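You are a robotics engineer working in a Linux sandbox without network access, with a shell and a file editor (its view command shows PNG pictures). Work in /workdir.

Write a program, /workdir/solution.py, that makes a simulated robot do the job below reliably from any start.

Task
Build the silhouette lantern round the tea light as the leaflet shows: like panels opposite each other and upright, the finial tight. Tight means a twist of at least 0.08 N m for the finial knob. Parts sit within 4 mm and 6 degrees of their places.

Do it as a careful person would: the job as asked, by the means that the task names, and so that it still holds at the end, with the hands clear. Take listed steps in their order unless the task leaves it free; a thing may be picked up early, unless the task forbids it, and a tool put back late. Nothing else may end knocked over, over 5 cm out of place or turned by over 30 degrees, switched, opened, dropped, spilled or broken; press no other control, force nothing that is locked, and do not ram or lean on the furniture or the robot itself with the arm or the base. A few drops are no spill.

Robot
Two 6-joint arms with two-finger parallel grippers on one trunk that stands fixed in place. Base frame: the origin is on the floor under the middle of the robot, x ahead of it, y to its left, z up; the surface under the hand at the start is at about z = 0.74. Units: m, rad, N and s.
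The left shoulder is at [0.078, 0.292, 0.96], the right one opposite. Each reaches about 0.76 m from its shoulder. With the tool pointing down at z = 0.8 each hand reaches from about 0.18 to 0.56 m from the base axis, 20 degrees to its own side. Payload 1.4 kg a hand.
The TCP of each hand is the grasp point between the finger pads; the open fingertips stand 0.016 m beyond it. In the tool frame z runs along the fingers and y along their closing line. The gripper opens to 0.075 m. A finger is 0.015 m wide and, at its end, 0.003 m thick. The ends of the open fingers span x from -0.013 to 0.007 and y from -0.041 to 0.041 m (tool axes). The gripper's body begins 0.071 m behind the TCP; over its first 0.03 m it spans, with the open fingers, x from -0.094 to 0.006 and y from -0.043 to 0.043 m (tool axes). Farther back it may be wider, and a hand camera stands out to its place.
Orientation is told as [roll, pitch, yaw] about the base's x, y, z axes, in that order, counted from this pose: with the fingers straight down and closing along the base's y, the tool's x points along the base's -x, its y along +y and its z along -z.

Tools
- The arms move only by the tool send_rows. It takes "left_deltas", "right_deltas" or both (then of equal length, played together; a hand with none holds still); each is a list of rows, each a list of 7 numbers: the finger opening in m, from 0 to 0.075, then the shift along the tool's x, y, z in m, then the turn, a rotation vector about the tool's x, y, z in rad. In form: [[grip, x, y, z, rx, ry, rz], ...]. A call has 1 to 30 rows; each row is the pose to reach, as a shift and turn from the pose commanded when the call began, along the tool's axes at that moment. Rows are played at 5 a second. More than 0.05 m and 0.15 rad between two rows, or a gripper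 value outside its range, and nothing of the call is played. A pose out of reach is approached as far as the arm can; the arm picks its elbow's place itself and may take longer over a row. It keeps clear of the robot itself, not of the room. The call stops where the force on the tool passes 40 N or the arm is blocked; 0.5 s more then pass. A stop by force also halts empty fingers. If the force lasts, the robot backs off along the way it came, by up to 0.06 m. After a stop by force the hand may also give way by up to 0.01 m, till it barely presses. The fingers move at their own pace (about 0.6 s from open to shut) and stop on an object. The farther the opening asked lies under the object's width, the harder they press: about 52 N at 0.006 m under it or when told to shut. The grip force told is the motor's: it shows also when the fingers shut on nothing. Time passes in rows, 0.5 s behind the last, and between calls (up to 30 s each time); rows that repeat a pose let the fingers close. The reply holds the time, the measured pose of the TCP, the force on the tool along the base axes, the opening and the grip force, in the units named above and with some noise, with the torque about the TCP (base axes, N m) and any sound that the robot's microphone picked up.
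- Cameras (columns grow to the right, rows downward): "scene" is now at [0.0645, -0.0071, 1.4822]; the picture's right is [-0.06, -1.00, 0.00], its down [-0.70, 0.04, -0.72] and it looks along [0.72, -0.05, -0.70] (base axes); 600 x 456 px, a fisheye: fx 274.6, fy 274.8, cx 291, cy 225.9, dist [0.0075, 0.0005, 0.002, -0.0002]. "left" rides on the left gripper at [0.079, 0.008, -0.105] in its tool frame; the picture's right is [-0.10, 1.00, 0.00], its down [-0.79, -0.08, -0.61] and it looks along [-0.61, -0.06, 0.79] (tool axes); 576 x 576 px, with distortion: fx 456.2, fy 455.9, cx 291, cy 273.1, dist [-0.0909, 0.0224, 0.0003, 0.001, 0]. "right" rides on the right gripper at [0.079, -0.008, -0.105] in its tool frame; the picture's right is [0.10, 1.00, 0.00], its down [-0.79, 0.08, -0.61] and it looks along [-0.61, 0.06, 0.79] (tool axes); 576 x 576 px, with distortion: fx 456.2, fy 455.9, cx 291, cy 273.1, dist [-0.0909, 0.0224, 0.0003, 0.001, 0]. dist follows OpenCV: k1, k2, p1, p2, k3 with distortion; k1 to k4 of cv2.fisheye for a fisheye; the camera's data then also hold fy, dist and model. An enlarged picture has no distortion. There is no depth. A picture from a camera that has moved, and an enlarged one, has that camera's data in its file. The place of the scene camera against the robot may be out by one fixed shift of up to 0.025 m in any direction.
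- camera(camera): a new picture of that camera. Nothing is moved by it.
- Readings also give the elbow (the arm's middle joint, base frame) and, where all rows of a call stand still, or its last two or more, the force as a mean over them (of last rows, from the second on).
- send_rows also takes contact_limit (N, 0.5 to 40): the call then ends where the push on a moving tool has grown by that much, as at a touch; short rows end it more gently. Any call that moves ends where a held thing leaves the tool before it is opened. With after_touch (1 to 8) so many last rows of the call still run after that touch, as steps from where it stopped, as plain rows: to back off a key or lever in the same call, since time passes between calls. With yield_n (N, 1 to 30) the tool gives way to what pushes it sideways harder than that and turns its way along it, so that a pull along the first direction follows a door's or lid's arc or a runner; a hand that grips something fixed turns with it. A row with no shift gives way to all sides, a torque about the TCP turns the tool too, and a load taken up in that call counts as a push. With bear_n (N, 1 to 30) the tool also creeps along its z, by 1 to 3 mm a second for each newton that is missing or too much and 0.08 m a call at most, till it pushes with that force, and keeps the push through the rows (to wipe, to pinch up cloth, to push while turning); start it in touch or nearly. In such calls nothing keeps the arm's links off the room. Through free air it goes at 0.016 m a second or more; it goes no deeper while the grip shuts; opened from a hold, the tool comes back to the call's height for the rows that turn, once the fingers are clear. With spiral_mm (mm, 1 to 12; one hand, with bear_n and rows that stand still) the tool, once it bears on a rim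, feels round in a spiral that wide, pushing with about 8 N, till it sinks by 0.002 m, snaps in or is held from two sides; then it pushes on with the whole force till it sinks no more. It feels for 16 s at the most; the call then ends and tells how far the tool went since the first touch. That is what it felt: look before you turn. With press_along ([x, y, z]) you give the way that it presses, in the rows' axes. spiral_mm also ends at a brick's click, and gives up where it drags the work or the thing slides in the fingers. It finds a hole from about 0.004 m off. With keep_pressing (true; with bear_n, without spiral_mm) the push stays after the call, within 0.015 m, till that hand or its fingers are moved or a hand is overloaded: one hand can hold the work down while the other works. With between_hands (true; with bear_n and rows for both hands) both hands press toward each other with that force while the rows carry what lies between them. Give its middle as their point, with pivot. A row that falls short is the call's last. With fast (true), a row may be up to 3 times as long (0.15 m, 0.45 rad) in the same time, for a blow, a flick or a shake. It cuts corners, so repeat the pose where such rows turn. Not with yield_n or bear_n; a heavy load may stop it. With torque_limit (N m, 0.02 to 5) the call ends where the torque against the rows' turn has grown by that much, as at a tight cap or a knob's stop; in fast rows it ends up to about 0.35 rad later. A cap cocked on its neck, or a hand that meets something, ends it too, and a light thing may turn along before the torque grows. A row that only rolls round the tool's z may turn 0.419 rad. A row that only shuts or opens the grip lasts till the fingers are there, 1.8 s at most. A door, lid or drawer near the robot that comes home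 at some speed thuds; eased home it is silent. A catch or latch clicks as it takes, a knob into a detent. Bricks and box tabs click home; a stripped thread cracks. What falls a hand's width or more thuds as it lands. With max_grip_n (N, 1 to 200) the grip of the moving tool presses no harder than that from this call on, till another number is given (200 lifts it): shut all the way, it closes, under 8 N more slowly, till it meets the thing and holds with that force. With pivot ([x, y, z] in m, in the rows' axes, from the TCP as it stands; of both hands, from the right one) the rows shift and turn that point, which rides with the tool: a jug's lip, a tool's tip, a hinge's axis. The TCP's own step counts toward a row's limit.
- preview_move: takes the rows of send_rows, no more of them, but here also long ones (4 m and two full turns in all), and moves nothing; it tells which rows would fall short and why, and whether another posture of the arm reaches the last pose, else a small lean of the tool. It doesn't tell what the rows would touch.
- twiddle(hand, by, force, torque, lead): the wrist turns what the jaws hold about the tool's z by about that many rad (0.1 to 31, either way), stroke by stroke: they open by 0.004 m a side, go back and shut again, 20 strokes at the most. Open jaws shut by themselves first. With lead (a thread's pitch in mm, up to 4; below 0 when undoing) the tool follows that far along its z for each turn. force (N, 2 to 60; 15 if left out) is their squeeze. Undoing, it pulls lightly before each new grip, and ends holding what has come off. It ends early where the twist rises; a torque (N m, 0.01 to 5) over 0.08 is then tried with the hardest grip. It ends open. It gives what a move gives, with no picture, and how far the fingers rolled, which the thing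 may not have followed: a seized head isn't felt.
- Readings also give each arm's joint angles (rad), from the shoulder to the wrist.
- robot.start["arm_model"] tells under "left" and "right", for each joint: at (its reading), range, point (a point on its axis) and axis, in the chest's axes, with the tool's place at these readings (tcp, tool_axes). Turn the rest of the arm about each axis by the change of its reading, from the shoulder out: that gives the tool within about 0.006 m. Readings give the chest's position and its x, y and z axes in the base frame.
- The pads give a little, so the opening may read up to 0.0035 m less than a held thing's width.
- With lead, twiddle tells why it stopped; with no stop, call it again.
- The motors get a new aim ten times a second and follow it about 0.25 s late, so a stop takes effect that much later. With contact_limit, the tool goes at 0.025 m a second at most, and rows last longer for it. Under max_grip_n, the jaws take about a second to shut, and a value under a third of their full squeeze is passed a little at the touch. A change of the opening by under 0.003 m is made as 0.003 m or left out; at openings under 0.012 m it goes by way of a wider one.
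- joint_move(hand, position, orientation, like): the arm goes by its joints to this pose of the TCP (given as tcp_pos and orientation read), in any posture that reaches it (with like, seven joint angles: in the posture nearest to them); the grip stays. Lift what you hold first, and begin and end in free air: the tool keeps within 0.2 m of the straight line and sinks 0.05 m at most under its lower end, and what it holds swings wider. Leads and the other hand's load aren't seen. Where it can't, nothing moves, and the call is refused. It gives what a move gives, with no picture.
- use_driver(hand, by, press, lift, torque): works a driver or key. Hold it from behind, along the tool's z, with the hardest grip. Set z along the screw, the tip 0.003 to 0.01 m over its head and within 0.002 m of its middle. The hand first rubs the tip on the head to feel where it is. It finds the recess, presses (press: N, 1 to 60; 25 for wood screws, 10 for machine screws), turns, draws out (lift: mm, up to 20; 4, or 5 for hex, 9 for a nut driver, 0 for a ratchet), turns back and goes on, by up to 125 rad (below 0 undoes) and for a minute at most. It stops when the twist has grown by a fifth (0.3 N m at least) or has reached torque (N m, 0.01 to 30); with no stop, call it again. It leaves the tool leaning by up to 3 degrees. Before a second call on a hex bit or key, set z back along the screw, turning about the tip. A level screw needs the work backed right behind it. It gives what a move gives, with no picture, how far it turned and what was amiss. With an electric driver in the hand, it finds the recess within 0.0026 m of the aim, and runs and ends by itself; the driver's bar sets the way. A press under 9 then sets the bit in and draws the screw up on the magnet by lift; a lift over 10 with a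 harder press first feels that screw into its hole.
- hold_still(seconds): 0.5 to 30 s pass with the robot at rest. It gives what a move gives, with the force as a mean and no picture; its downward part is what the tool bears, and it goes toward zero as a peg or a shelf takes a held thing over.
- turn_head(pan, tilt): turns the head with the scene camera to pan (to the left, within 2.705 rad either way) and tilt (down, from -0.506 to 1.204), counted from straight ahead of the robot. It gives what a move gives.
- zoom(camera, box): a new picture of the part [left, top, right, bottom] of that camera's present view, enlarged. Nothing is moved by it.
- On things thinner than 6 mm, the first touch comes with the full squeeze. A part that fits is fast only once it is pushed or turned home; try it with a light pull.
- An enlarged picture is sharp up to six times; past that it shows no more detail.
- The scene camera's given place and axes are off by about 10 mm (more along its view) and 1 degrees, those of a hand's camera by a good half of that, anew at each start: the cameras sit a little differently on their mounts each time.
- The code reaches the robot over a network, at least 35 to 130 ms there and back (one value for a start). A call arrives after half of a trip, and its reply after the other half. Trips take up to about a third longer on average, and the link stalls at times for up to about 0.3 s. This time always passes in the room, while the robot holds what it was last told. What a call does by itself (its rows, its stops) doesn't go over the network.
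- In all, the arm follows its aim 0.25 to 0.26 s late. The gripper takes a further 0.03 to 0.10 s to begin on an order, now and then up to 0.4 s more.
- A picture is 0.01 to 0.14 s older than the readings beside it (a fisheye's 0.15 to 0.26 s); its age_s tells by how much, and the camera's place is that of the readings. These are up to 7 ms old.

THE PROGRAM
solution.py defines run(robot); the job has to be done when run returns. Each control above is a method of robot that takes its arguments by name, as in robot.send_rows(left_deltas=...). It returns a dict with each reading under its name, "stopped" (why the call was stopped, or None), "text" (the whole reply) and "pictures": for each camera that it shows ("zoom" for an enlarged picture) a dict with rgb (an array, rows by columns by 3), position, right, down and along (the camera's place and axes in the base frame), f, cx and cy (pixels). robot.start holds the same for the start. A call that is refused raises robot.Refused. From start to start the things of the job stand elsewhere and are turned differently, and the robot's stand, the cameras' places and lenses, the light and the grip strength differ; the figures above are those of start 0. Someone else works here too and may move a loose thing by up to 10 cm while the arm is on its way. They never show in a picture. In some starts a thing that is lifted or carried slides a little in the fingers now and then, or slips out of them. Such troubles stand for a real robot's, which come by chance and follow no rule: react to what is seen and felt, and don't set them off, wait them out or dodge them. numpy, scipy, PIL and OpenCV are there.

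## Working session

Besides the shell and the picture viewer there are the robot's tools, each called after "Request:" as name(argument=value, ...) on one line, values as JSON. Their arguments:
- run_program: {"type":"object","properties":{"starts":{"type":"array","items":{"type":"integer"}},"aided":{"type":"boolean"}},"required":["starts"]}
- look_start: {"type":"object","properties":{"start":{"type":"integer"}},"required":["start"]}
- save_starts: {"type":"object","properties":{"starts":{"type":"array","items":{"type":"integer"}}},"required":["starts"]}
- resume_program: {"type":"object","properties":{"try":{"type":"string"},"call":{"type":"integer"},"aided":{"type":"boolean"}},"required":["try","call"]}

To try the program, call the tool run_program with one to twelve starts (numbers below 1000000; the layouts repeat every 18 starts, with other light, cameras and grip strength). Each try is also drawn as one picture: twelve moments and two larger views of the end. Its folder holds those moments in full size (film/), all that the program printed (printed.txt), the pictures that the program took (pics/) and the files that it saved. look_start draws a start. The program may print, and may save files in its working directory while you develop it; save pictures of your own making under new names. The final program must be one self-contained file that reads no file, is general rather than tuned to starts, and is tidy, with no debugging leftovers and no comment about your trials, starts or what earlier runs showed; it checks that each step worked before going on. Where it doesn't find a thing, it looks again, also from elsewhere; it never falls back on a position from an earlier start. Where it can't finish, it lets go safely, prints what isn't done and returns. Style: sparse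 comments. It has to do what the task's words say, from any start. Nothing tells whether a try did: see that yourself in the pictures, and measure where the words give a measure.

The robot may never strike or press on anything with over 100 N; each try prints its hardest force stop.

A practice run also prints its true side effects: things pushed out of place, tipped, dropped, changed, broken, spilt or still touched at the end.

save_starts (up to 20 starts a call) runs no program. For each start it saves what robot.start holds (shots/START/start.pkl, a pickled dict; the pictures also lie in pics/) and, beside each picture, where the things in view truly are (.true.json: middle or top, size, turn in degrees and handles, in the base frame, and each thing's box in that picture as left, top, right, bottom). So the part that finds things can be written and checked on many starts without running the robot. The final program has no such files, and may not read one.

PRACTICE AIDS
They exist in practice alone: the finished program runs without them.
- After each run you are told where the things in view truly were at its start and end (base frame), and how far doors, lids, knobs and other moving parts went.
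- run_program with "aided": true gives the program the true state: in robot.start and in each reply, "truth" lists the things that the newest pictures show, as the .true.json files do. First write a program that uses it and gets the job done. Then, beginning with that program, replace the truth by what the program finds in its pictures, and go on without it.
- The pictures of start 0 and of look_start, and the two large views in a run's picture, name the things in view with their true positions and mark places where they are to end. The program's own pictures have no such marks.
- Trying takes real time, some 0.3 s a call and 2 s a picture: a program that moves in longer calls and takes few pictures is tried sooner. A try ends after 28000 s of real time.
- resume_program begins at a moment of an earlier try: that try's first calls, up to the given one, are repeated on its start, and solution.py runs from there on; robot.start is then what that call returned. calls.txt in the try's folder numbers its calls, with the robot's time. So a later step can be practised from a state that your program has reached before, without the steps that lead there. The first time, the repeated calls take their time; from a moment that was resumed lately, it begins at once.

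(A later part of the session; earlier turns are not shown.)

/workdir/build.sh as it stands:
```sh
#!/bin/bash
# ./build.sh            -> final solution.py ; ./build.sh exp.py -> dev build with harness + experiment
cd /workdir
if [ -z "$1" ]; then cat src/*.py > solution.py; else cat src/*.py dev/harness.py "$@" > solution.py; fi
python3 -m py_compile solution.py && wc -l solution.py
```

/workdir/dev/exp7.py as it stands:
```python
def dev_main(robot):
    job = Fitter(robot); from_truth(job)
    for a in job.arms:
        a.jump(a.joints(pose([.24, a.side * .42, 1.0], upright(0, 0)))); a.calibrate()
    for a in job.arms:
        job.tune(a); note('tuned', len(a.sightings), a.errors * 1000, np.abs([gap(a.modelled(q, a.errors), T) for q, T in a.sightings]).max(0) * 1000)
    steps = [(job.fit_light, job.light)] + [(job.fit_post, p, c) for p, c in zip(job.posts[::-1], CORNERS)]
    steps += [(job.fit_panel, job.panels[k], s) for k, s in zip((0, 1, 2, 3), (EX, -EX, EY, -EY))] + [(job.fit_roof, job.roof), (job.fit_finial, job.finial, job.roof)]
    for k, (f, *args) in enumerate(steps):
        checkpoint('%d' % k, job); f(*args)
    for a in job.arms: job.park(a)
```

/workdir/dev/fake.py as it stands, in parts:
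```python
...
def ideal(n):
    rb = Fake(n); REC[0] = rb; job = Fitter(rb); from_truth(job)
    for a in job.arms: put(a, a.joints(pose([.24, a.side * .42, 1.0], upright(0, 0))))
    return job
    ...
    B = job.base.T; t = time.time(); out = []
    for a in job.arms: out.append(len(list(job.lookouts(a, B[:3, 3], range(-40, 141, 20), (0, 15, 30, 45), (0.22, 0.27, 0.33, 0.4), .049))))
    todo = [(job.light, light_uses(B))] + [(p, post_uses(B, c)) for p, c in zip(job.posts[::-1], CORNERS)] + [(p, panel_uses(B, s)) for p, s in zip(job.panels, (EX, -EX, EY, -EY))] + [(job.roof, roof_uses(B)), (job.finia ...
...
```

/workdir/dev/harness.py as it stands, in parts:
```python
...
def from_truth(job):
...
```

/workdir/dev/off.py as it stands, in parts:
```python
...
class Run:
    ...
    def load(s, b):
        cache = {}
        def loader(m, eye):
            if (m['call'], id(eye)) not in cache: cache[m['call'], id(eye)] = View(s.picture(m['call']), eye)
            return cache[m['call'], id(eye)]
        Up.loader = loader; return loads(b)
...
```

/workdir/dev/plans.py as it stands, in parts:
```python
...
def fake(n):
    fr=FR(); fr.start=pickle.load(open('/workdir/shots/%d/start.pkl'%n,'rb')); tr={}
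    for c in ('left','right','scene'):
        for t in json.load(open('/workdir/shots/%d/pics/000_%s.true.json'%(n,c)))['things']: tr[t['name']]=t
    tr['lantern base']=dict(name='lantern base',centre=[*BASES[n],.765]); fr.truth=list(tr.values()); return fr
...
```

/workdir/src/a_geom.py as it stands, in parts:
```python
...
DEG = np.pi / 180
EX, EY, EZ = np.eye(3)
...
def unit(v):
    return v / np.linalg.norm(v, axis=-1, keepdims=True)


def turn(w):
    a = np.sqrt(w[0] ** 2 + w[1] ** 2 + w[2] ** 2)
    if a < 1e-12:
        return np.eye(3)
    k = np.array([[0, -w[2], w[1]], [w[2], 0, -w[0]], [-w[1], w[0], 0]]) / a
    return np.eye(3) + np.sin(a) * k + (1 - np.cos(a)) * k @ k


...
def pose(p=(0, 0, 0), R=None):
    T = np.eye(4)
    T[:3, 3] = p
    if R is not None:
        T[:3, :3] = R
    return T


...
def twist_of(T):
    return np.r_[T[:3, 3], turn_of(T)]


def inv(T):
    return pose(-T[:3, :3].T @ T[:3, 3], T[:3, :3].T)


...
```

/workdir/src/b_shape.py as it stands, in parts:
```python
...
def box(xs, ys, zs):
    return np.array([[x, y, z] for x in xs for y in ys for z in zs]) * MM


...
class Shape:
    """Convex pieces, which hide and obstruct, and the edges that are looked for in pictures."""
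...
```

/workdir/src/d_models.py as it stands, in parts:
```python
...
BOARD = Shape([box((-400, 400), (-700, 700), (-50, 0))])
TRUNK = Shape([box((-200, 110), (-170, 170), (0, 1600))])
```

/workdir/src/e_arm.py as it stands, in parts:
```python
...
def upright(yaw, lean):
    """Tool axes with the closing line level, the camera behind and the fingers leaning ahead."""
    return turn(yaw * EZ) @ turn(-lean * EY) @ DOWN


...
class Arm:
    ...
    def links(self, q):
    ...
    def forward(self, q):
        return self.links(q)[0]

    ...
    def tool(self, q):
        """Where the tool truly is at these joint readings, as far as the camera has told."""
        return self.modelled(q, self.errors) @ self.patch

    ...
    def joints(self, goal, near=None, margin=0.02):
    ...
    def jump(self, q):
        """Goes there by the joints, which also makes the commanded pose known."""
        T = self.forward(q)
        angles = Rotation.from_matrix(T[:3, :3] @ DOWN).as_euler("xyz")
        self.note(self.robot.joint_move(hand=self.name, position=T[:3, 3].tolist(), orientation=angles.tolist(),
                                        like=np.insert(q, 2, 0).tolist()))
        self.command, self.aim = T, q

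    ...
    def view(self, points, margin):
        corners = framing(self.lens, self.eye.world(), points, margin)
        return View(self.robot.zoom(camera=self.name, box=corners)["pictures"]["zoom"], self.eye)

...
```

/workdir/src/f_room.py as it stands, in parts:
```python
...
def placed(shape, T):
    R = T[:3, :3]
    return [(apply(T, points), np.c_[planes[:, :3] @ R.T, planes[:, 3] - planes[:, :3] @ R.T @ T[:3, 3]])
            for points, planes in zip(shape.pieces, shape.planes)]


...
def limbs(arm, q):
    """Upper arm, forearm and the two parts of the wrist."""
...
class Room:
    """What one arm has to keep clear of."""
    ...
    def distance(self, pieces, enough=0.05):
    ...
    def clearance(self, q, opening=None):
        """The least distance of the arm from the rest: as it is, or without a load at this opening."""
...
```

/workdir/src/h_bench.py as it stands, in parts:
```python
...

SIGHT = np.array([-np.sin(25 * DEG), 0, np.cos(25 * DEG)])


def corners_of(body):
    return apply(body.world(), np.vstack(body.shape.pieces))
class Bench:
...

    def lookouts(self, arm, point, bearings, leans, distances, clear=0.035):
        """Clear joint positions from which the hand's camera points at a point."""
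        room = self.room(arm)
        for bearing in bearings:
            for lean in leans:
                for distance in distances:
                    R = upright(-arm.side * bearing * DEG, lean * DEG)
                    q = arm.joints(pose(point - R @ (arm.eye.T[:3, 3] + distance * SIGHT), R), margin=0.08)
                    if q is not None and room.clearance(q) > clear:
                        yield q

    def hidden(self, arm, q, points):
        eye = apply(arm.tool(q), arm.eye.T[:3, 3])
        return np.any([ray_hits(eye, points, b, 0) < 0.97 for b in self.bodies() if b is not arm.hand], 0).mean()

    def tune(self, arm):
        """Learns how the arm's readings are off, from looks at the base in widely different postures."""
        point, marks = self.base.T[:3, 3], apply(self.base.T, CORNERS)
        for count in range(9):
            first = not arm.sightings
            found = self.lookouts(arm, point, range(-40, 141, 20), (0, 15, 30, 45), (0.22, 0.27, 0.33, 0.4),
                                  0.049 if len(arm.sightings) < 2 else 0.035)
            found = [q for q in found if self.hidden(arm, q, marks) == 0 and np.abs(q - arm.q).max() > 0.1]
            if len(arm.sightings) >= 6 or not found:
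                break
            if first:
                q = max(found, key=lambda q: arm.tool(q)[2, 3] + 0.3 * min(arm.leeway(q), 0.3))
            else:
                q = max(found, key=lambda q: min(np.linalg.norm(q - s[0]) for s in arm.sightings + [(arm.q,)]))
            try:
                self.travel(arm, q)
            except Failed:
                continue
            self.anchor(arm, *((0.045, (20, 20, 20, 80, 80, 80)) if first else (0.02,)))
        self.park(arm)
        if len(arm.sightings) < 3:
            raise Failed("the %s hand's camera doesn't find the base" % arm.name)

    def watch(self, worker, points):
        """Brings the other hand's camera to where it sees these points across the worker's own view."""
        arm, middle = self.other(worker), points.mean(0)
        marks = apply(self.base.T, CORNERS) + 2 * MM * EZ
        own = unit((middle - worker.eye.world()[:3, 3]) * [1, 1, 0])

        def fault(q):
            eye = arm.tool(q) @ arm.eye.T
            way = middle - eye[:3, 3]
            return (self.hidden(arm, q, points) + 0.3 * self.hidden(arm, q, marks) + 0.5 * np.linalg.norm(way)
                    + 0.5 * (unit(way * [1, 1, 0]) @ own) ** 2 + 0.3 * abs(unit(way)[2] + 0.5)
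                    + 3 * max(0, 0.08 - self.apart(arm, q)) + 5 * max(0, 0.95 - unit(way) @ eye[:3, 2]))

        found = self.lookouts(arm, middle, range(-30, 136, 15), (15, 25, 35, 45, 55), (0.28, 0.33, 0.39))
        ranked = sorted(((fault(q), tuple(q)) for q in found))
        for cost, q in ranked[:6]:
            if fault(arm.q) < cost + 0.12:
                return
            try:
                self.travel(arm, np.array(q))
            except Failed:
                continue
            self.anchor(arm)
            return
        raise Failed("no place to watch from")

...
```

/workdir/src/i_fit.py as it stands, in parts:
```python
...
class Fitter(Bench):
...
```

```bash
cd /workdir; python3 - <<'E'
p='src/d_models.py'; s=open(p).read()
s=s.replace("box((-200, 110), (-170, 170), (0, 1600))","box((-200, 85), (-150, 150), (0, 1600))")
open(p,'w').write(s)
p='src/h_bench.py'; s=open(p).read()
a=s.index('    def lookouts'); b=s.index('    def hidden')
s=s[:a]+'''    def lookouts(self, arm, point, distances, clear=0.035, count=400):
        """Clear joint positions from which the hand's camera has a point in view."""
        room, rng, found = self.room(arm), np.random.default_rng(0), []
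        bearing = np.arctan2(*(point - arm.points[0])[1::-1])
        for _ in range(count):
            yaw, lean, roll, up, aside = rng.uniform([-70, -10, -15, 18, -14], [70, 60, 15, 32, 14]) * DEG
            R = upright(bearing + yaw, lean) @ turn(roll * EX)
            sight = unit(np.array([-np.tan(up), np.tan(aside), 1]))
            q = arm.joints(pose(point - R @ (arm.eye.T[:3, 3] + rng.uniform(*distances) * sight), R), margin=0.08)
            if q is not None and room.clearance(q) > clear:
                found.append(q)
        return found

'''+s[b:]
s=s.replace('''        for count in range(9):
            first = not arm.sightings
            found = self.lookouts(arm, point, range(-40, 141, 20), (0, 15, 30, 45), (0.22, 0.27, 0.33, 0.4),
                                  0.049 if len(arm.sightings) < 2 else 0.035)
''','''        for _ in range(9):
            first = not arm.sightings
            found = self.lookouts(arm, point, (0.22, 0.42), 0.049 if len(arm.sightings) < 2 else 0.035)
''')
s=s.replace("self.lookouts(arm, middle, range(-30, 136, 15), (15, 25, 35, 45, 55), (0.28, 0.33, 0.39))","self.lookouts(arm, middle, (0.26, 0.42))")
s=s.replace("SIGHT = np.array([-np.sin(25 * DEG), 0, np.cos(25 * DEG)])\n\n\n","")
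s=s.replace("5 * max(0, 0.95 - unit(way) @ eye[:3, 2])","5 * max(0, 0.93 - unit(way) @ eye[:3, 2])")
open(p,'w').write(s)
p='dev/fake.py'; s=open(p).read()
s=s.replace("len(list(job.lookouts(a, B[:3, 3], range(-40, 141, 20), (0, 15, 30, 45), (0.22, 0.27, 0.33, 0.4), .049)))","len(job.lookouts(a, B[:3, 3], (.22, .42), .049))")
open(p,'w').write(s)
E
python3 dev/fake.py 0 3 4 7 12 8 13 10
cat > dev/exp8.py <<'E'
def dev_main(robot):
    job = Fitter(robot); from_truth(job); D = []
    for a in job.arms: a.jump(a.joints(pose([.24, a.side * .42, 1.0], upright(0, 0))))
    a = job.arms[1]; a.jump(a.joints(pose([.36, -.08, .98], upright(.3, .3)))); rng = np.random.default_rng(0)
    room = Room(a, [job.trunk])
    while len(D) < 160:
        T = pose(rng.uniform([.2, -.35, .8], [.45, .2, 1.05]), upright(rng.uniform(-.6, 1.9), rng.uniform(-.2, 1)))
        q = a.joints(T, margin=.04)
        if q is None: continue
        c = room.clearance(q)
        if not -.05 < c < .035: continue
        rows = [[.075, *twist_of(inv(a.command) @ a.forward(x))] for x in np.linspace(a.q, q, 9)[1:]]
        try: t = robot._r.preview_move(right_deltas=rows)['text']
        except Exception as e: t = 'EXC ' + str(e)
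        D.append((q, c, t))
    pickle.dump(D, open('d.pkl', 'wb'))
E
./build.sh dev/exp8.py
```

```text
0 [0.37 0.03] 90 60 l10 l10 l0 l0 l0 r20 r10 r20 r10 r10 l10 7s
3 [0.37 0.08] 111 36 l0 l0 l0 l0 l0 r20 r20 r30 r20 r20 l10 7s
4 [ 0.37 -0.07] 54 96 l0 l20 l10 l10 l0 r10 r10 r10 r10 r0 l20 8s
7 [ 0.42 -0.12] 55 133 l20 l40 l30 l30 l20 r10 r10 r10 r10 r0 l40 9s
12 [ 0.47 -0.07] 93 132 r0 l40 l30 l30 l20 r30 r10 r20 r10 r10 r20 10s
8 [ 0.37 -0.02] 74 75 l0 l10 l0 l0 l0 r10 r10 r10 r10 r0 r10 7s
13 [ 0.42 -0.02] 105 92 l0 l20 l10 l10 l0 r20 r10 r20 r10 r10 l20 8s
10 [ 0.47 -0.07] 97 135 l20 l40 l30 l30 l20 r30 r10 r20 r10 r10 l30 9s
1428 solution.py
```

Request:
run_program(starts=[0], aided=true)

```text
start 0: the program ran to its end; ended at 12 s after 163 calls; force stops 0; side effects: none; picture: runs/011_start0/film.png
truly, at the start (base frame, m): battery tea light middle [0.37, 0.319, 0.766], turned 70.0 degrees; corner post middle [0.427, 0.297, 0.803], turned -90.0 degrees; corner post middle [0.427, 0.252, 0.803], turned -90.0 degrees; corner post middle [0.427, 0.207, 0.803], turned -90.0 degrees; corner post middle [0.427, 0.162, 0.803], turned -90.0 degrees; fir tree panel middle [0.455, -0.12, 0.792], turned -90.0 degrees; butterfly panel middle [0.455, -0.22, 0.792], turned -90.0 degrees; fir tree panel middle [0.365, -0.22, 0.792], turned -90.0 degrees; butterfly panel middle [0.365, -0.12, 0.792], turned -90.0 degrees; lantern roof middle [0.279, -0.175, 0.776], turned 60.0 degrees; finial knob middle [0.251, 0.195, 0.764], turned 125.0 degrees; lantern base middle [0.372, 0.03, 0.765], turned -90.0 degrees; green job board middle [0.342, 0.03, 0.756], turned -90.0 degrees; pendant box middle [0.372, -0.66, 0.749], turned -86.0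 degrees; wax tin middle [0.462, -0.66, 0.748], turned -90.0 degrees; lantern leaflet middle [0.639, 0.001, 0.873], turned -82.0 degrees
truly, at the end (base frame, m): battery tea light middle [0.37, 0.319, 0.766], turned 70.0 degrees; corner post middle [0.427, 0.297, 0.803], turned -90.0 degrees; corner post middle [0.427, 0.252, 0.803], turned -90.0 degrees; corner post middle [0.427, 0.207, 0.803], turned -90.0 degrees; corner post middle [0.427, 0.162, 0.803], turned -90.0 degrees; fir tree panel middle [0.455, -0.12, 0.792], turned -90.0 degrees; butterfly panel middle [0.455, -0.22, 0.792], turned -90.0 degrees; fir tree panel middle [0.365, -0.22, 0.792], turned -90.0 degrees; butterfly panel middle [0.365, -0.12, 0.792], turned -90.0 degrees; lantern roof middle [0.279, -0.175, 0.776], turned 60.0 degrees; finial knob middle [0.251, 0.195, 0.764], turned 125.0 degrees; lantern base middle [0.372, 0.03, 0.765], turned -90.0 degrees; green job board middle [0.342, 0.03, 0.756], turned -90.0 degrees; lantern leaflet middle [0.639, 0.001, 0.873], turned -82.0 degrees
calls 3 cpu 2 fits 0
```

```bash
cd /workdir; cat > /tmp/v1.py <<'E'
import pickle,numpy as np,re
D=pickle.load(open('runs/011_start0/d.pkl','rb'))
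from collections import Counter
print(Counter(re.sub(r'[-\d.]+','#',d[2])[:230] for d in D).most_common(8))
D.sort(key=lambda d:d[1]); print(' '.join('%d%s'%(d[1]*1000,'+' if 'short' not in d[2] or 'No row' in d[2] else 'x') for d in D))
E
python3 /tmp/v1.py
```

```text
[('every row is in reach', 153), ("right hand would fall short: row # (row #: the arm would meet the robot's body; short by # m and # rad; no clear posture reaches the last pose from here; it does with the tool turned by [#, #, #] rad about the base axes)", 4), ("right hand would fall short: row # (row #: the arm would meet the robot's body; short by # m and # rad; no clear posture reaches the last pose from here)", 2), ("right hand would fall short: row #, # (row #: the arm would meet the robot's body; short by # m and # rad; no clear posture reaches the last pose from here; it does with the tool turned by [#, #, #] rad about the base axes)", 1)]
-44+ -40+ -39x -38+ -38x -38+ -36+ -36+ -35+ -35+ -33+ -31+ -30+ -28+ -27+ -26+ -26+ -26+ -23+ -23x -22+ -22+ -21+ -21+ -21+ -18+ -18+ -17+ -17+ -17+ -17+ -17+ -16+ -16+ -16+ -16+ -16+ -14+ -12+ -12x -12+ -11+ -11+ -10+ -9x -9+ -9+ -8+ -7+ -7+ -7+ -7+ -6+ -6+ -6+ -6+ -6+ -5+ -5+ -5+ -5+ -4+ -4+ -4+ -3x -3+ -2+ -2+ -1+ -1+ 0+ 0+ 0+ 0+ 0+ 2+ 3+ 5+ 6+ 6+ 6+ 7+ 7+ 7+ 8+ 8+ 8+ 9+ 9+ 9+ 9+ 10+ 10+ 12+ 12+ 12+ 12+ 12+ 13+ 13+ 13+ 14+ 14+ 14+ 15+ 16x 16+ 16+ 16+ 16+ 16+ 17+ 17+ 18+ 19+ 19+ 19+ 19+ 19+ 20+ 21+ 21+ 21+ 22+ 22+ 23+ 23+ 25+ 25+ 27+ 27+ 28+ 28+ 28+ 28+ 28+ 28+ 29+ 29+ 29+ 30+ 30+ 30+ 30+ 30+ 31+ 31+ 31+ 32+ 32+ 32+ 33+ 34+ 34+ 34+ 34+ 34+ 34+ 34+ 34+
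```

```bash
cd /workdir; cat > /tmp/v1.py <<'E'
__name__='x'
exec(open('/workdir/dev/fake.py').read())
job=ideal(0); a=job.arms[1]; room=Room(a,[job.trunk])
D=pickle.load(open('runs/011_start0/d.pkl','rb')); rows=[]
for q,c,t in D:
    T=a.tool(q); P=placed(a.hand.shape,T)
    f=[np.hypot(*(p[:,:2]-a.points[0,:2]).T).min() for p,_ in P[:4]]
    L=limbs(a,q); pts=a.links(q)[2]
    rows.append(('short' in t, room.distance(P)*1000, [round(room.distance([l])*1000) for l in L], np.array(f)*1000, np.hypot(*(pts[3:5,:2]-a.points[0,:2]).T)*1000, q, T[:3,3]))
for r in rows:
    if r[0]: print(*r)
print()
for r in sorted(rows,key=lambda r:r[3].min())[:14]: print(*r)
print()
for r in sorted(rows,key=lambda r:-r[5][2])[:10]: print(*r)
print()
for r in sorted(rows,key=lambda r:min(r[2]))[:6]: print(*r)
E
python3 /tmp/v1.py
```

```text
True 50.0 [50, 46, 50, 50] [182.67 190.75 110.95  77.4 ] [220.05 268.52] [ 0.83  0.02  2.48  0.52  1.55 -0.2 ] [ 0.2  -0.15  0.82]
True 30.704991879705226 [-3, -3, 50, 50] [273.45 302.11 248.91 222.68] [351.94 387.18] [ 1.19  0.42  1.87  0.91  1.61 -0.65] [ 0.2  -0.03  0.85]
True -38.54969495404849 [4, -16, 15, 17] [248.47 264.95 282.77 274.75] [291.18 334.29] [1.27 0.3  2.21 0.58 2.33 1.5 ] [ 0.23 -0.04  0.82]
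True 12.28657594429236 [-39, -32, 5, 6] [449.99 462.84 480.71 470.64] [489.21 535.81] [1.42 0.98 0.98 1.08 2.24 1.41] [0.2  0.19 0.84]
True 16.021681746577794 [25, 19, 50, 50] [230.27 230.81 246.87 236.56] [250.06 308.98] [1.03 0.24 2.42 0.19 2.3  1.15] [ 0.28 -0.09  0.81]
True 50.0 [50, 50, 50, 50] [132.11 123.63  87.94  66.49] [152.01 212.1 ] [ 0.6  -0.28  2.72  0.4   1.4  -0.5 ] [ 0.21 -0.19  0.82]
True 42.99427614038599 [-9, -9, 50, 50] [428.46 399.45 411.84 389.2 ] [408.25 484.13] [1.23 0.73 1.65 0.12 2.24 0.69] [0.31 0.16 0.82]

False 50.0 [50, 50, 50, 50] [144.18 127.37  76.83  45.44] [149.75 212.91] [ 0.53 -0.45  2.02  1.21  1.69  0.3 ] [ 0.23 -0.21  1.02]
False 50.0 [50, 50, 50, 50] [153.86 167.55  84.47  51.41] [199.1  243.85] [ 0.23 -0.24  2.34  0.97  1.59  0.21] [ 0.23 -0.25  0.9 ]
False 50.0 [50, 50, 50, 50] [167.2  124.84  83.31  53.39] [129.07 202.74] [ 0.77 -0.51  2.66  0.41  1.54 -0.05] [ 0.22 -0.14  0.88]
False 36.725826424590686 [50, 44, 39, 39] [68.95 54.63 72.91 62.49] [ 62.38 130.92] [ 0.89 -0.79  2.19  1.28  2.28  0.91] [ 0.21 -0.24  1.04]
False 50.0 [50, 50, 50, 50] [169.14 140.95  87.97  54.9 ] [154.18 221.95] [ 0.02 -0.39  2.57  0.51  1.63  0.12] [ 0.28 -0.3   0.88]
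False 50.0 [50, 50, 50, 50] [164.07 113.19  88.25  56.56] [117.69 195.02] [ 0.07 -0.56  2.71  0.3   1.7   0.16] [ 0.3  -0.3   0.89]
False 37.92169010491078 [50, 50, 50, 50] [78.45 58.98 73.76 63.94] [ 76.   144.23] [ 0.32 -0.83  2.51  1.    2.09  0.78] [ 0.22 -0.3   0.95]
False 50.0 [50, 50, 50, 50] [148.19  75.94  89.78  62.79] [ 71.99 155.16] [ 0.08 -0.8   2.9   0.09  1.23 -0.24] [ 0.29 -0.23  0.9 ]
False 50.0 [50, 50, 50, 50] [165.34 185.8   93.39  63.41] [229.42 260.47] [-0.16 -0.14  2.15  1.24  1.57 -0.02] [ 0.22 -0.33  0.94]
False 50.0 [50, 50, 50, 50] [157.41 159.53  95.06  63.68] [189.41 242.59] [ 0.11 -0.31  2.    1.26  1.64  0.33] [ 0.25 -0.28  1.  ]
False 50.0 [27, 30, 50, 50] [143.87  74.7   90.16  63.88] [ 72.31 155.27] [-0.42 -0.82  2.86  0.17  1.16 -0.29] [ 0.3  -0.34  0.91]
True 50.0 [50, 50, 50, 50] [132.11 123.63  87.94  66.49] [152.01 212.1 ] [ 0.6  -0.28  2.72  0.4   1.4  -0.5 ] [ 0.21 -0.19  0.82]
False 50.0 [50, 50, 50, 50] [ 71.56  81.25 102.65  93.44] [ 99.22 154.1 ] [-0.16 -0.68  2.73  0.86  0.96 -1.2 ] [ 0.2  -0.26  0.87]
False 50.0 [50, 50, 50, 50] [127.35 155.86  94.54  71.73] [208.26 240.89] [ 0.46 -0.23  2.23  1.23  1.62 -0.47] [ 0.2  -0.26  0.93]

False 50.0 [50, 50, 50, 50] [148.19  75.94  89.78  62.79] [ 71.99 155.16] [ 0.08 -0.8   2.9   0.09  1.23 -0.24] [ 0.29 -0.23  0.9 ]
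False 50.0 [50, 50, 50, 50] [186.25 126.53 118.1   87.89] [128.02 208.5 ] [-0.19 -0.19  2.9  -0.36  1.36 -0.2 ] [ 0.33 -0.32  0.82]
False 50.0 [27, 30, 50, 50] [143.87  74.7   90.16  63.88] [ 72.31 155.27] [-0.42 -0.82  2.86  0.17  1.16 -0.29] [ 0.3  -0.34  0.91]
False 50.0 [50, 50, 50, 50] [ 71.56  81.25 102.65  93.44] [ 99.22 154.1 ] [-0.16 -0.68  2.73  0.86  0.96 -1.2 ] [ 0.2  -0.26  0.87]
False 50.0 [50, 50, 50, 50] [112.49 120.9   96.52  85.57] [156.55 207.94] [-0.17 -0.22  2.72  0.47  1.43 -0.67] [ 0.22 -0.33  0.81]
False 48.26965964067708 [50, 30, 30, 39] [215.3  157.33 142.57 112.14] [158.08 237.95] [ 0.96 -0.22  2.72 -0.13  1.43 -0.14] [ 0.22 -0.05  0.86]
True 50.0 [50, 50, 50, 50] [132.11 123.63  87.94  66.49] [152.01 212.1 ] [ 0.6  -0.28  2.72  0.4   1.4  -0.5 ] [ 0.21 -0.19  0.82]
False 50.0 [50, 50, 50, 50] [164.07 113.19  88.25  56.56] [117.69 195.02] [ 0.07 -0.56  2.71  0.3   1.7   0.16] [ 0.3  -0.3   0.89]
False -17.606423813607012 [50, 50, 50, 50] [140.5  144.11 142.96 132.81] [175.79 230.85] [ 0.71 -0.12  2.67  0.37  1.87  0.9 ] [ 0.22 -0.18  0.81]
False 50.0 [50, 50, 50, 50] [167.2  124.84  83.31  53.39] [129.07 202.74] [ 0.77 -0.51  2.66  0.41  1.54 -0.05] [ 0.22 -0.14  0.88]

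True 12.28657594429236 [-39, -32, 5, 6] [449.99 462.84 480.71 470.64] [489.21 535.81] [1.42 0.98 0.98 1.08 2.24 1.41] [0.2  0.19 0.84]
False -29.20608518667886 [-38, -37, 0, 4] [431.44 424.27 437.41 420.88] [441.87 506.03] [1.42 0.7  1.13 0.93 2.3  1.03] [0.22 0.19 0.94]
False -36.48114924919303 [-29, -29, 9, 11] [324.38 338.12 356.21 345.9 ] [361.98 408.73] [1.36 0.45 1.81 0.78 2.4  1.43] [0.23 0.05 0.87]
False -9.792878806783603 [4, -28, -5, 8] [366.58 305.45 311.84 283.45] [305.23 387.4 ] [ 1.35  0.3   2.12 -0.17  1.9   0.26] [0.2  0.14 0.88]
False -30.23134741766724 [-25, -18, 41, 47] [446.84 439.27 417.87 390.92] [467.28 528.88] [1.33 0.84 1.07 0.9  1.88 0.72] [0.21 0.2  0.87]
False 1.5063524338678884 [-1, -24, 15, 27] [392.84 351.18 367.3  343.2 ] [354.2  434.41] [1.32 0.32 1.61 0.42 2.2  0.53] [0.26 0.15 1.  ]
```

```bash
cd /workdir; python3 - <<'E'
p='src/d_models.py'; s=open(p).read()
s=s.replace("Shape([box((-200, 85), (-150, 150), (0, 1600))])","Shape([box((-200, 105), (-170, 170), (0, 920)), box((-200, 80), (-150, 150), (920, 1600))])")
open(p,'w').write(s)
E
python3 dev/fake.py 0 3 7; ./build.sh dev/exp7.py
```

```text
0 [0.37 0.03] 52 22 l10 l10 l0 l0 l0 r20 r10 r10 r10 r10 l10 7s
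3 [0.37 0.08] 63 16 l0 l0 l0 l0 l0 r20 r20 FAIL l10 r20 l10 7s
7 [ 0.42 -0.12] 27 97 l20 l40 l30 l30 l20 r10 r10 r10 r10 r0 l40 9s
1423 solution.py
```

Request:
run_program(starts=[0,1,8], aided=true)

```text
start 0: the program ran to its end; ended at 508 s after 374 calls; force stops 0; side effects: lantern panel0 is still touched; picture: runs/012_start0/film.png
truly, at the start (base frame, m): battery tea light middle [0.37, 0.319, 0.766], turned 70.0 degrees; corner post middle [0.427, 0.297, 0.803], turned -90.0 degrees; corner post middle [0.427, 0.252, 0.803], turned -90.0 degrees; corner post middle [0.427, 0.207, 0.803], turned -90.0 degrees; corner post middle [0.427, 0.162, 0.803], turned -90.0 degrees; fir tree panel middle [0.455, -0.12, 0.792], turned -90.0 degrees; butterfly panel middle [0.455, -0.22, 0.792], turned -90.0 degrees; fir tree panel middle [0.365, -0.22, 0.792], turned -90.0 degrees; butterfly panel middle [0.365, -0.12, 0.792], turned -90.0 degrees; lantern roof middle [0.279, -0.175, 0.776], turned 60.0 degrees; finial knob middle [0.251, 0.195, 0.764], turned 125.0 degrees; lantern base middle [0.372, 0.03, 0.765], turned -90.0 degrees; green job board middle [0.342, 0.03, 0.756], turned -90.0 degrees; pendant box middle [0.372, -0.66, 0.749], turned -86.0 degrees; wax tin middle [0.462, -0.66, 0.748], turned -90.0 degrees; lantern leaflet middle [0.639, 0.001, 0.873], turned -82.0 degrees
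truly, at the end (base frame, m): battery tea light middle [0.373, 0.029, 0.792], turned -51.0 degrees; corner post middle [0.408, -0.006, 0.809], turned -91.0 degrees; corner post middle [0.408, 0.066, 0.809], turned -89.0 degrees; corner post middle [0.336, -0.006, 0.809], turned -90.0 degrees; corner post middle [0.336, 0.066, 0.809], turned -90.0 degrees; fir tree panel middle [0.408, 0.03, 0.912], turned -90.0 degrees; butterfly panel middle [0.453, -0.22, 0.792], turned -90.0 degrees; fir tree panel middle [0.363, -0.22, 0.792], turned -90.0 degrees; butterfly panel middle [0.363, -0.12, 0.792], turned -90.0 degrees; lantern roof middle [0.279, -0.175, 0.776], turned 60.0 degrees; finial knob middle [0.251, 0.195, 0.764], turned 125.0 degrees; lantern base middle [0.372, 0.03, 0.765], turned -90.0 degrees; green job board middle [0.342, 0.03, 0.756], turned -90.0 degrees; lantern leaflet middle [0.639, 0.001, 0.873], turned -82.0 degrees
6.9, 5.2, 0.8]
 306 f139 down [-27.7  -1.    1.8] [37.3 -1.1  1.9] tops [-38.2  -0.3] [36.4 -0.8] [0.83 0.75 0.84] [1.1, 1.3, 2.6]
 310 f141 line up [-0.4 -5.8 -3.4] [-7.1  3.7  0.2] 0.93
 313 f143 line up [ 2.8 -2.6  1.6] [ 2.4 -3.7 -3.1] 0.93
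 316 f145 line up [0.05 0.42 0.19] [ 1.5 -3.4 -1.3] 0.94
 320 f147 pushed [-30.9   6.1  80.1] [32.7  5.8 93.4] tops [-38.8   0.4] [36.6  0.4] [0.95 0.91 0.9 ] [4.8, 6.0, 0.5]
 324 f149 back [-34.6  -1.4  81.1] [29.  -1.4 94.8] tops [-38.9  -0.9] [36.8  0.7] [0.94 0.86 0.87] [5.4, 3.9, 0.3]
 327 f151 level [-35.5  -2.1  80.5] [29.5 -2.5 81.2] tops [-39.   -1.8] [36.6  0.5] [0.94 0.9  0.9 ] [-6.4, -5.5, -2.9]
 330 f153 centre [-33.5  -0.9  76.7] [31.5 -1.1 76.9] tops [-37.   -0.6] [37.7  0.6] [0.93 0.86 0.84] [-5.7, -6.1, -2.2]
 335 f155 swung [-29.5  -0.2  75.7] [35.5 -0.4 76.2] tops [-35.7   0.2] [38.5  0.1] [0.95 0.9  0.89] [-0.7, -0.9, -1.7]
 338 f157 half [-32.3  -0.3  42.9] [32.7 -0.2 42.7] tops [-36.    0.1] [36.4  0.4] [0.93 0.88 0.85] [5.3, 6.2, 0.2]
 341 f159 down [-26.   -0.5   3.1] [39.  -0.3  3.5] tops [-36.1  -0. ] [36.4  0.3] [0.84 0.74 0.86] [-0.6, 0.1, 2.2]
 345 f161 line up [-1.7 -5.9 -1.9] [-12.6   0.9  -7.5] 0.92
 348 f163 line up [ 0.6 -1.1  0.2] [ 1.4 -0.9  2.1] 0.93
 352 f165 pushed [-30.9   7.4  79.4] [32.8  7.7 92.5] tops [-38.7   0.7] [36.4  0.5] [0.91 0.91 0.91] [4.1, 5.7, -1.1]
 356 f167 back [-35.2  -1.2  83.1] [28.4 -1.4 96.6] tops [-38.8  -0.6] [36.7  0.9] [0.94 0.86 0.88] [6.3, 3.4, 0.4]
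 359 f169 level [-35.4  -2.2  80.2] [29.6 -2.2 80.7] tops [-38.9  -2.1] [36.7  0.8] [0.91 0.88 0.86] [-5.4, -4.7, -3.7]
 362 f171 centre [-32.5  -0.7  76.2] [32.5 -0.5 76.2] tops [-36.   -0.4] [38.8  0.7] [0.9  0.84 0.84] [-6.5, -6.3, -1.6]
 367 f173 swung [-32.1   0.3  76.9] [32.9  0.2 76.9] tops [-35.8   0.2] [36.5  0.5] [0.91 0.89 0.81] [-7.1, -5.9, -3.1]
 370 f175 half [-33.1  -0.9  43.3] [31.9 -0.9 42.9] tops [-37.2  -1. ] [36.6 -0.8] [0.92 0.72 0.87] [6.1, 6.0, 1.3]
 373 f177 down [-25.5  -0.3   3.2] [39.5 -0.2  4.1] tops [-36.   -0.2] [36.5  0.3] [0.82 0.75 0.84] [-0.4, 0.0, 1.3]
Traceback (most recent call last):
  File "solution.py", line 1382, in run
    dev_main(rec)
    ~~~~~~~~^^^^^
  File "solution.py", line 1422, in dev_main
    checkpoint('%d' % k, job); f(*args)
                               ~^^^^^^^
  File "solution.py", line 1246, in fit_panel
    raise Failed("the panel doesn't go into its grooves")
<run_path>.Failed: the panel doesn't go into its grooves

calls 374 cpu 71 fits 177

start 1: the program ran to its end; ended at 210 s after 119 calls; force stops 0; side effects: lantern post0 is still touched; picture: runs/012_start1/film.png
truly, at the start (base frame, m): battery tea light middle [0.335, 0.122, 0.766], turned 175.0 degrees; corner post middle [0.477, 0.297, 0.803], turned -90.0 degrees; corner post middle [0.477, 0.252, 0.803], turned -90.0 degrees; corner post middle [0.477, 0.207, 0.803], turned -90.0 degrees; corner post middle [0.477, 0.162, 0.803], turned -90.0 degrees; fir tree panel middle [0.505, -0.12, 0.792], turned -90.0 degrees; butterfly panel middle [0.505, -0.22, 0.792], turned -90.0 degrees; fir tree panel middle [0.415, -0.22, 0.792], turned -90.0 degrees; butterfly panel middle [0.415, -0.12, 0.792], turned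 -90.0 degrees; lantern roof middle [0.316, -0.115, 0.776], turned 6.0 degrees; finial knob middle [0.283, 0.01, 0.764], turned 174.0 degrees; lantern base middle [0.422, 0.03, 0.765], turned -90.0 degrees; green job board middle [0.392, 0.03, 0.756], turned -90.0 degrees; lantern leaflet middle [0.694, -0.051, 0.873], turned -92.0 degrees
truly, at the end (base frame, m): battery tea light middle [0.421, 0.03, 0.792], turned -155.0 degrees; corner post middle [0.448, 0.003, 0.825], turned -91.0 degrees; corner post middle [0.477, 0.253, 0.803], turned -90.0 degrees; corner post middle [0.477, 0.208, 0.803], turned -90.0 degrees; corner post middle [0.477, 0.163, 0.803], turned -90.0 degrees; fir tree panel middle [0.504, -0.12, 0.792], turned -90.0 degrees; butterfly panel middle [0.504, -0.22, 0.792], turned -90.0 degrees; fir tree panel middle [0.414, -0.22, 0.792], turned -90.0 degrees; butterfly panel middle [0.414, -0.12, 0.792], turned -90.0 degrees; lantern roof middle [0.316, -0.115, 0.776], turned 6.0 degrees; finial knob middle [0.283, 0.01, 0.764], turned 174.0 degrees; lantern base middle [0.422, 0.03, 0.765], turned -90.0 degrees; green job board middle [0.392, 0.03, 0.756], turned -90.0 degrees; lantern leaflet middle [0.694, -0.051, 0.873], turned -92.0 degrees
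t 0.0 [-0.   1.1 -0.9  1.5 -0.7  2. ] 0.036
  58 f24 line up [-1.2  0.3 -0.1] [-0.3 -3.5  4. ] 0.67
  61 f26 light down [-1.8  0.2  1.   3.2 17.7 -2.6]
  66 f28 confirm tea light 0.53 [-0.7 -0.2 -0.3  7.8 -1.6 -0. ]
## checkpoint 1 call 66 t 149.3
  69 f29 spot post 0.71 [  2.7  -8.4  -0.1  -5.3 -10.6  -0.8]
  75 f29 take left 10.0 [ 1.5  0.3  1.   1.8 -3.5 -0. ] 0.0116
  84 f34 line up [-1.   3.2 -7.4] [12.2  9.3 -2.2] 0.81
  87 f36 line up [-2.6  3.2 -8.4] [11.7 13.3 -2.1] 0.8
  90 f38 line up [-5.8  3.8  1.9] [ 7.2 15.3 -0.4] 0.88
  93 f40 line up [-2.4  1.3 -6.2] [8.  9.3 0.2] 0.73
  94 f40 touch [-2.8 -0.1 -5.8] [-168.1 -166.     4. ] 0.73 [5.5, -4.5, 0.1]
  95 f40 side [ 4.5 -1.1 -8.1] [-171.8 -162.3   -4.6] 0.73 [6.2, -4.1, -2.4]
  96 f40 side [ 2.   4.9 -7.3] [-161.7 -163.7    3.1] 0.73 [0.3, -2.3, -4.0]
  97 f40 side [ 4.   1.1 -7.2] [-167.  -160.4   -2. ] 0.73 [3.9, -3.0, -2.4]
  99 f42 corner [-0.6 -0.4 -2.8] [-182.4 -212.1    1.1] 0.81 [3.9, -3.0, -2.4]
 100 f42 upright [3.6 2.4 7. ] [-1.3  0.3  1.6] 0.81 [-5.4, 4.1, 3.5]
 103 f44 down [2.1 2.3 0.3] [-3.5 -0.1  4.3] 0.76 [1.6, -1.8, 8.9]
 107 f46 line up [-3.2  2.6 -7.2] [14.7  0.2 -3.8] 0.78
 110 f48 line up [-3.   2.1  9.1] [ 8.5 -0.6 -2.4] 0.93
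 113 f50 line up [ 0.4   0.66 -0.15] [-0.8  5.   1.8] 0.88
 114 f50 touch [-1.8 -2.5 -0.9] [-168.9 -171.5   -1.8] 0.88 [4.3, -2.3, 4.8]
 115 f50 side [ 4.9 -0.4 -3.8] [-176.4 -157.3   -5.2] 0.88 [7.0, -5.6, 0.8]
 116 f50 side [ 3.2  2.1 -4.3] [-170.9 -162.7    0.4] 0.88 [6.7, -5.4, 0.7]
 117 f50 side [ 5.1 -0.1 -3.9] [-171.5 -162.1   -6.5] 0.88 [5.5, -3.4, -1.7]
 119 f52 corner [-0.8 -0.7 -4. ] [-185.3 -205.9    2.5] 0.89 [5.5, -3.4, -1.7]
Traceback (most recent call last):
  File "solution.py", line 1382, in run
    dev_main(rec)
    ~~~~~~~~^^^^^
  File "solution.py", line 1422, in dev_main
    checkpoint('%d' % k, job); f(*args)
                               ~^^^^^^^
  File "solution.py", line 1198, in fit_post
    arm.push(post_pose(socket, way, -0.5, -5, 0), 10, low, force, start)
    ~~~~~~~~^^^^^^^^^^^^^^^^^^^^^^^^^^^^^^^^^^^^^^^^^^^^^^^^^^^^^^^^^^^^
  File "solution.py", line 667, in push
    return self.press(poses, apply(self.load.T, point), force, start)
           ~~~~~~~~~~^^^^^^^^^^^^^^^^^^^^^^^^^^^^^^^^^^^^^^^^^^^^^^^^
  File "solution.py", line 647, in press
    path = self.path(poses)
  File "solution.py", line 638, in path
    raise Failed("a pose is out of reach")
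<run_path>.Failed: a pose is out of reach

calls 119 cpu 35 fits 52

start 8: the program ran to its end; ended at 490 s after 356 calls; force stops 0; side effects: lantern panel0 is still touched; picture: runs/012_start8/film.png
truly, at the start (base frame, m): battery tea light middle [0.336, 0.246, 0.766], turned 131.0 degrees; corner post middle [0.427, 0.248, 0.803], turned -90.0 degrees; corner post middle [0.427, 0.203, 0.803], turned -90.0 degrees; corner post middle [0.427, 0.158, 0.803], turned -90.0 degrees; corner post middle [0.427, 0.113, 0.803], turned -90.0 degrees; fir tree panel middle [0.455, -0.17, 0.792], turned -90.0 degrees; butterfly panel middle [0.455, -0.27, 0.792], turned -90.0 degrees; fir tree panel middle [0.365, -0.27, 0.792], turned -90.0 degrees; butterfly panel middle [0.365, -0.17, 0.792], turned -90.0 degrees; lantern roof middle [0.267, -0.21, 0.776], turned -90.0 degrees; finial knob middle [0.241, -0.024, 0.764], turned -84.0 degrees; lantern base middle [0.372, -0.02, 0.765], turned -90.0 degrees; green job board middle [0.342, -0.02, 0.756], turned -90.0 degrees; lantern leaflet middle [0.635, -0.052, 0.873], turned -96.0 degrees
truly, at the end (base frame, m): battery tea light middle [0.372, -0.02, 0.792], turned 71.0 degrees; corner post middle [0.408, -0.056, 0.809], turned -90.0 degrees; corner post middle [0.408, 0.016, 0.809], turned -90.0 degrees; corner post middle [0.336, -0.056, 0.809], turned -90.0 degrees; corner post middle [0.336, 0.016, 0.809], turned -90.0 degrees; fir tree panel middle [0.409, -0.019, 0.914], turned -90.0 degrees; butterfly panel middle [0.453, -0.27, 0.792], turned -90.0 degrees; fir tree panel middle [0.363, -0.27, 0.792], turned -90.0 degrees; butterfly panel middle [0.363, -0.17,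 0.792], turned -90.0 degrees; lantern roof middle [0.267, -0.21, 0.776], turned -90.0 degrees; finial knob middle [0.241, -0.024, 0.764], turned -84.0 degrees; lantern base middle [0.372, -0.02, 0.765], turned -90.0 degrees; green job board middle [0.342, -0.02, 0.756], turned -90.0 degrees; lantern leaflet middle [0.635, -0.052, 0.873], turned -96.0 degrees
0.76] [-2.3, 0.6, 2.7]
 286 f131 line up [ 4.9 -3.1 -1.5] [ -3.9 -12.  -11.1] 0.87
 289 f133 line up [ 1.8 -2.2 -0.7] [ 2.8 -2.8 -0.3] 0.87
 292 f135 line up [ 1.8 -1.9  2.3] [-3.2 -6.2 -1.1] 0.84
 295 f137 line up [3.2 1.1 2.4] [  0.6 -13.4  -0.7] 0.87
 299 f139 pushed [-31.8   4.6  79.7] [31.8  4.9 93.1] tops [-39.3  -0. ] [35.6  0.1] [0.85 0.86 0.92] [5.5, 5.6, 1.2]
 303 f141 back [-35.8  -3.2  82.9] [27.7 -3.4 96.7] tops [-39.4  -2.8] [35.7  0.3] [0.87 0.9  0.9 ] [6.9, 3.6, 1.3]
 306 f143 level [-36.7  -3.3  82.8] [28.3 -3.4 82.9] tops [-39.5  -2.7] [35.8  0.4] [0.78 0.83 0.92] [-5.9, -3.8, -2.9]
 309 f145 centre [-33.   -1.   77.3] [32.  -1.3 77.4] tops [-36.4  -0.5] [38.2  0. ] [0.84 0.89 0.91] [0.8, -1.8, 2.3]
 314 f147 swung [-32.7   1.9  71.2] [32.3  1.9 70.9] tops [-36.3   1.8] [35.6  1.6] [0.76 0.88 0.9 ] [6.6, 4.5, 1.4]
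 317 f149 half [-31.3  -0.1  44.5] [33.7  0.3 44.6] tops [-36.1  -0.2] [37.  -0.3] [0.76 0.88 0.93] [-0.6, 0.8, 1.5]
 320 f151 down [-27.4  -1.1   0.5] [37.6 -1.1  0.2] tops [-36.4  -0.1] [35.9 -0. ] [0.65 0.73 0.85] [0.0, 0.5, 1.9]
 324 f153 line up [ 0.8 -7.2 -2.2] [ 4.   5.7 -1.8] 0.85
 327 f155 line up [ 3.9 -1.7  3.1] [ -3.1 -11.3  -3.6] 0.82
 330 f157 line up [-0.3 -0.8 -2.5] [ 0.7  0.9 -3.2] 0.87
 334 f159 pushed [-32.    5.3  80. ] [31.7  5.2 93.2] tops [-39.4  -0.3] [35.3 -0.1] [0.85 0.93 0.92] [5.3, 4.5, 1.1]
 338 f161 back [-36.2  -2.6  83.6] [27.4 -3.2 97.1] tops [-39.5  -2.1] [35.5 -0. ] [0.85 0.87 0.93] [6.5, 3.3, 0.8]
 341 f163 level [-36.5  -3.2  82.6] [28.5 -3.1 82.7] tops [-39.5  -2.7] [35.5 -0.1] [0.78 0.81 0.92] [-5.6, -4.7, -2.6]
 344 f165 centre [-32.7  -1.3  79.5] [32.2 -1.6 79.7] tops [-36.5  -0.7] [38.3 -0.3] [0.79 0.91 0.91] [-0.4, -1.5, -0.5]
 349 f167 swung [-31.6   0.3  71. ] [33.4  0.2 70.7] tops [-36.4  -0.1] [36.6  0.1] [0.81 0.9  0.92] [8.7, 5.3, 0.8]
 352 f169 half [-30.8   0.9  44.9] [34.2  1.3 45.1] tops [-36.3   1.1] [38.1  1.5] [0.76 0.84 0.91] [5.6, 5.5, -0.1]
 355 f171 down [-26.1  -0.6   1.9] [38.9 -0.6  2.2] tops [-36.   -0.2] [35.8  0.1] [0.64 0.81 0.88] [0.2, 1.1, 2.1]
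Traceback (most recent call last):
  File "solution.py", line 1382, in run
    dev_main(rec)
    ~~~~~~~~^^^^^
  File "solution.py", line 1422, in dev_main
    checkpoint('%d' % k, job); f(*args)
                               ~^^^^^^^
  File "solution.py", line 1246, in fit_panel
    raise Failed("the panel doesn't go into its grooves")
<run_path>.Failed: the panel doesn't go into its grooves

calls 356 cpu 72 fits 171
```

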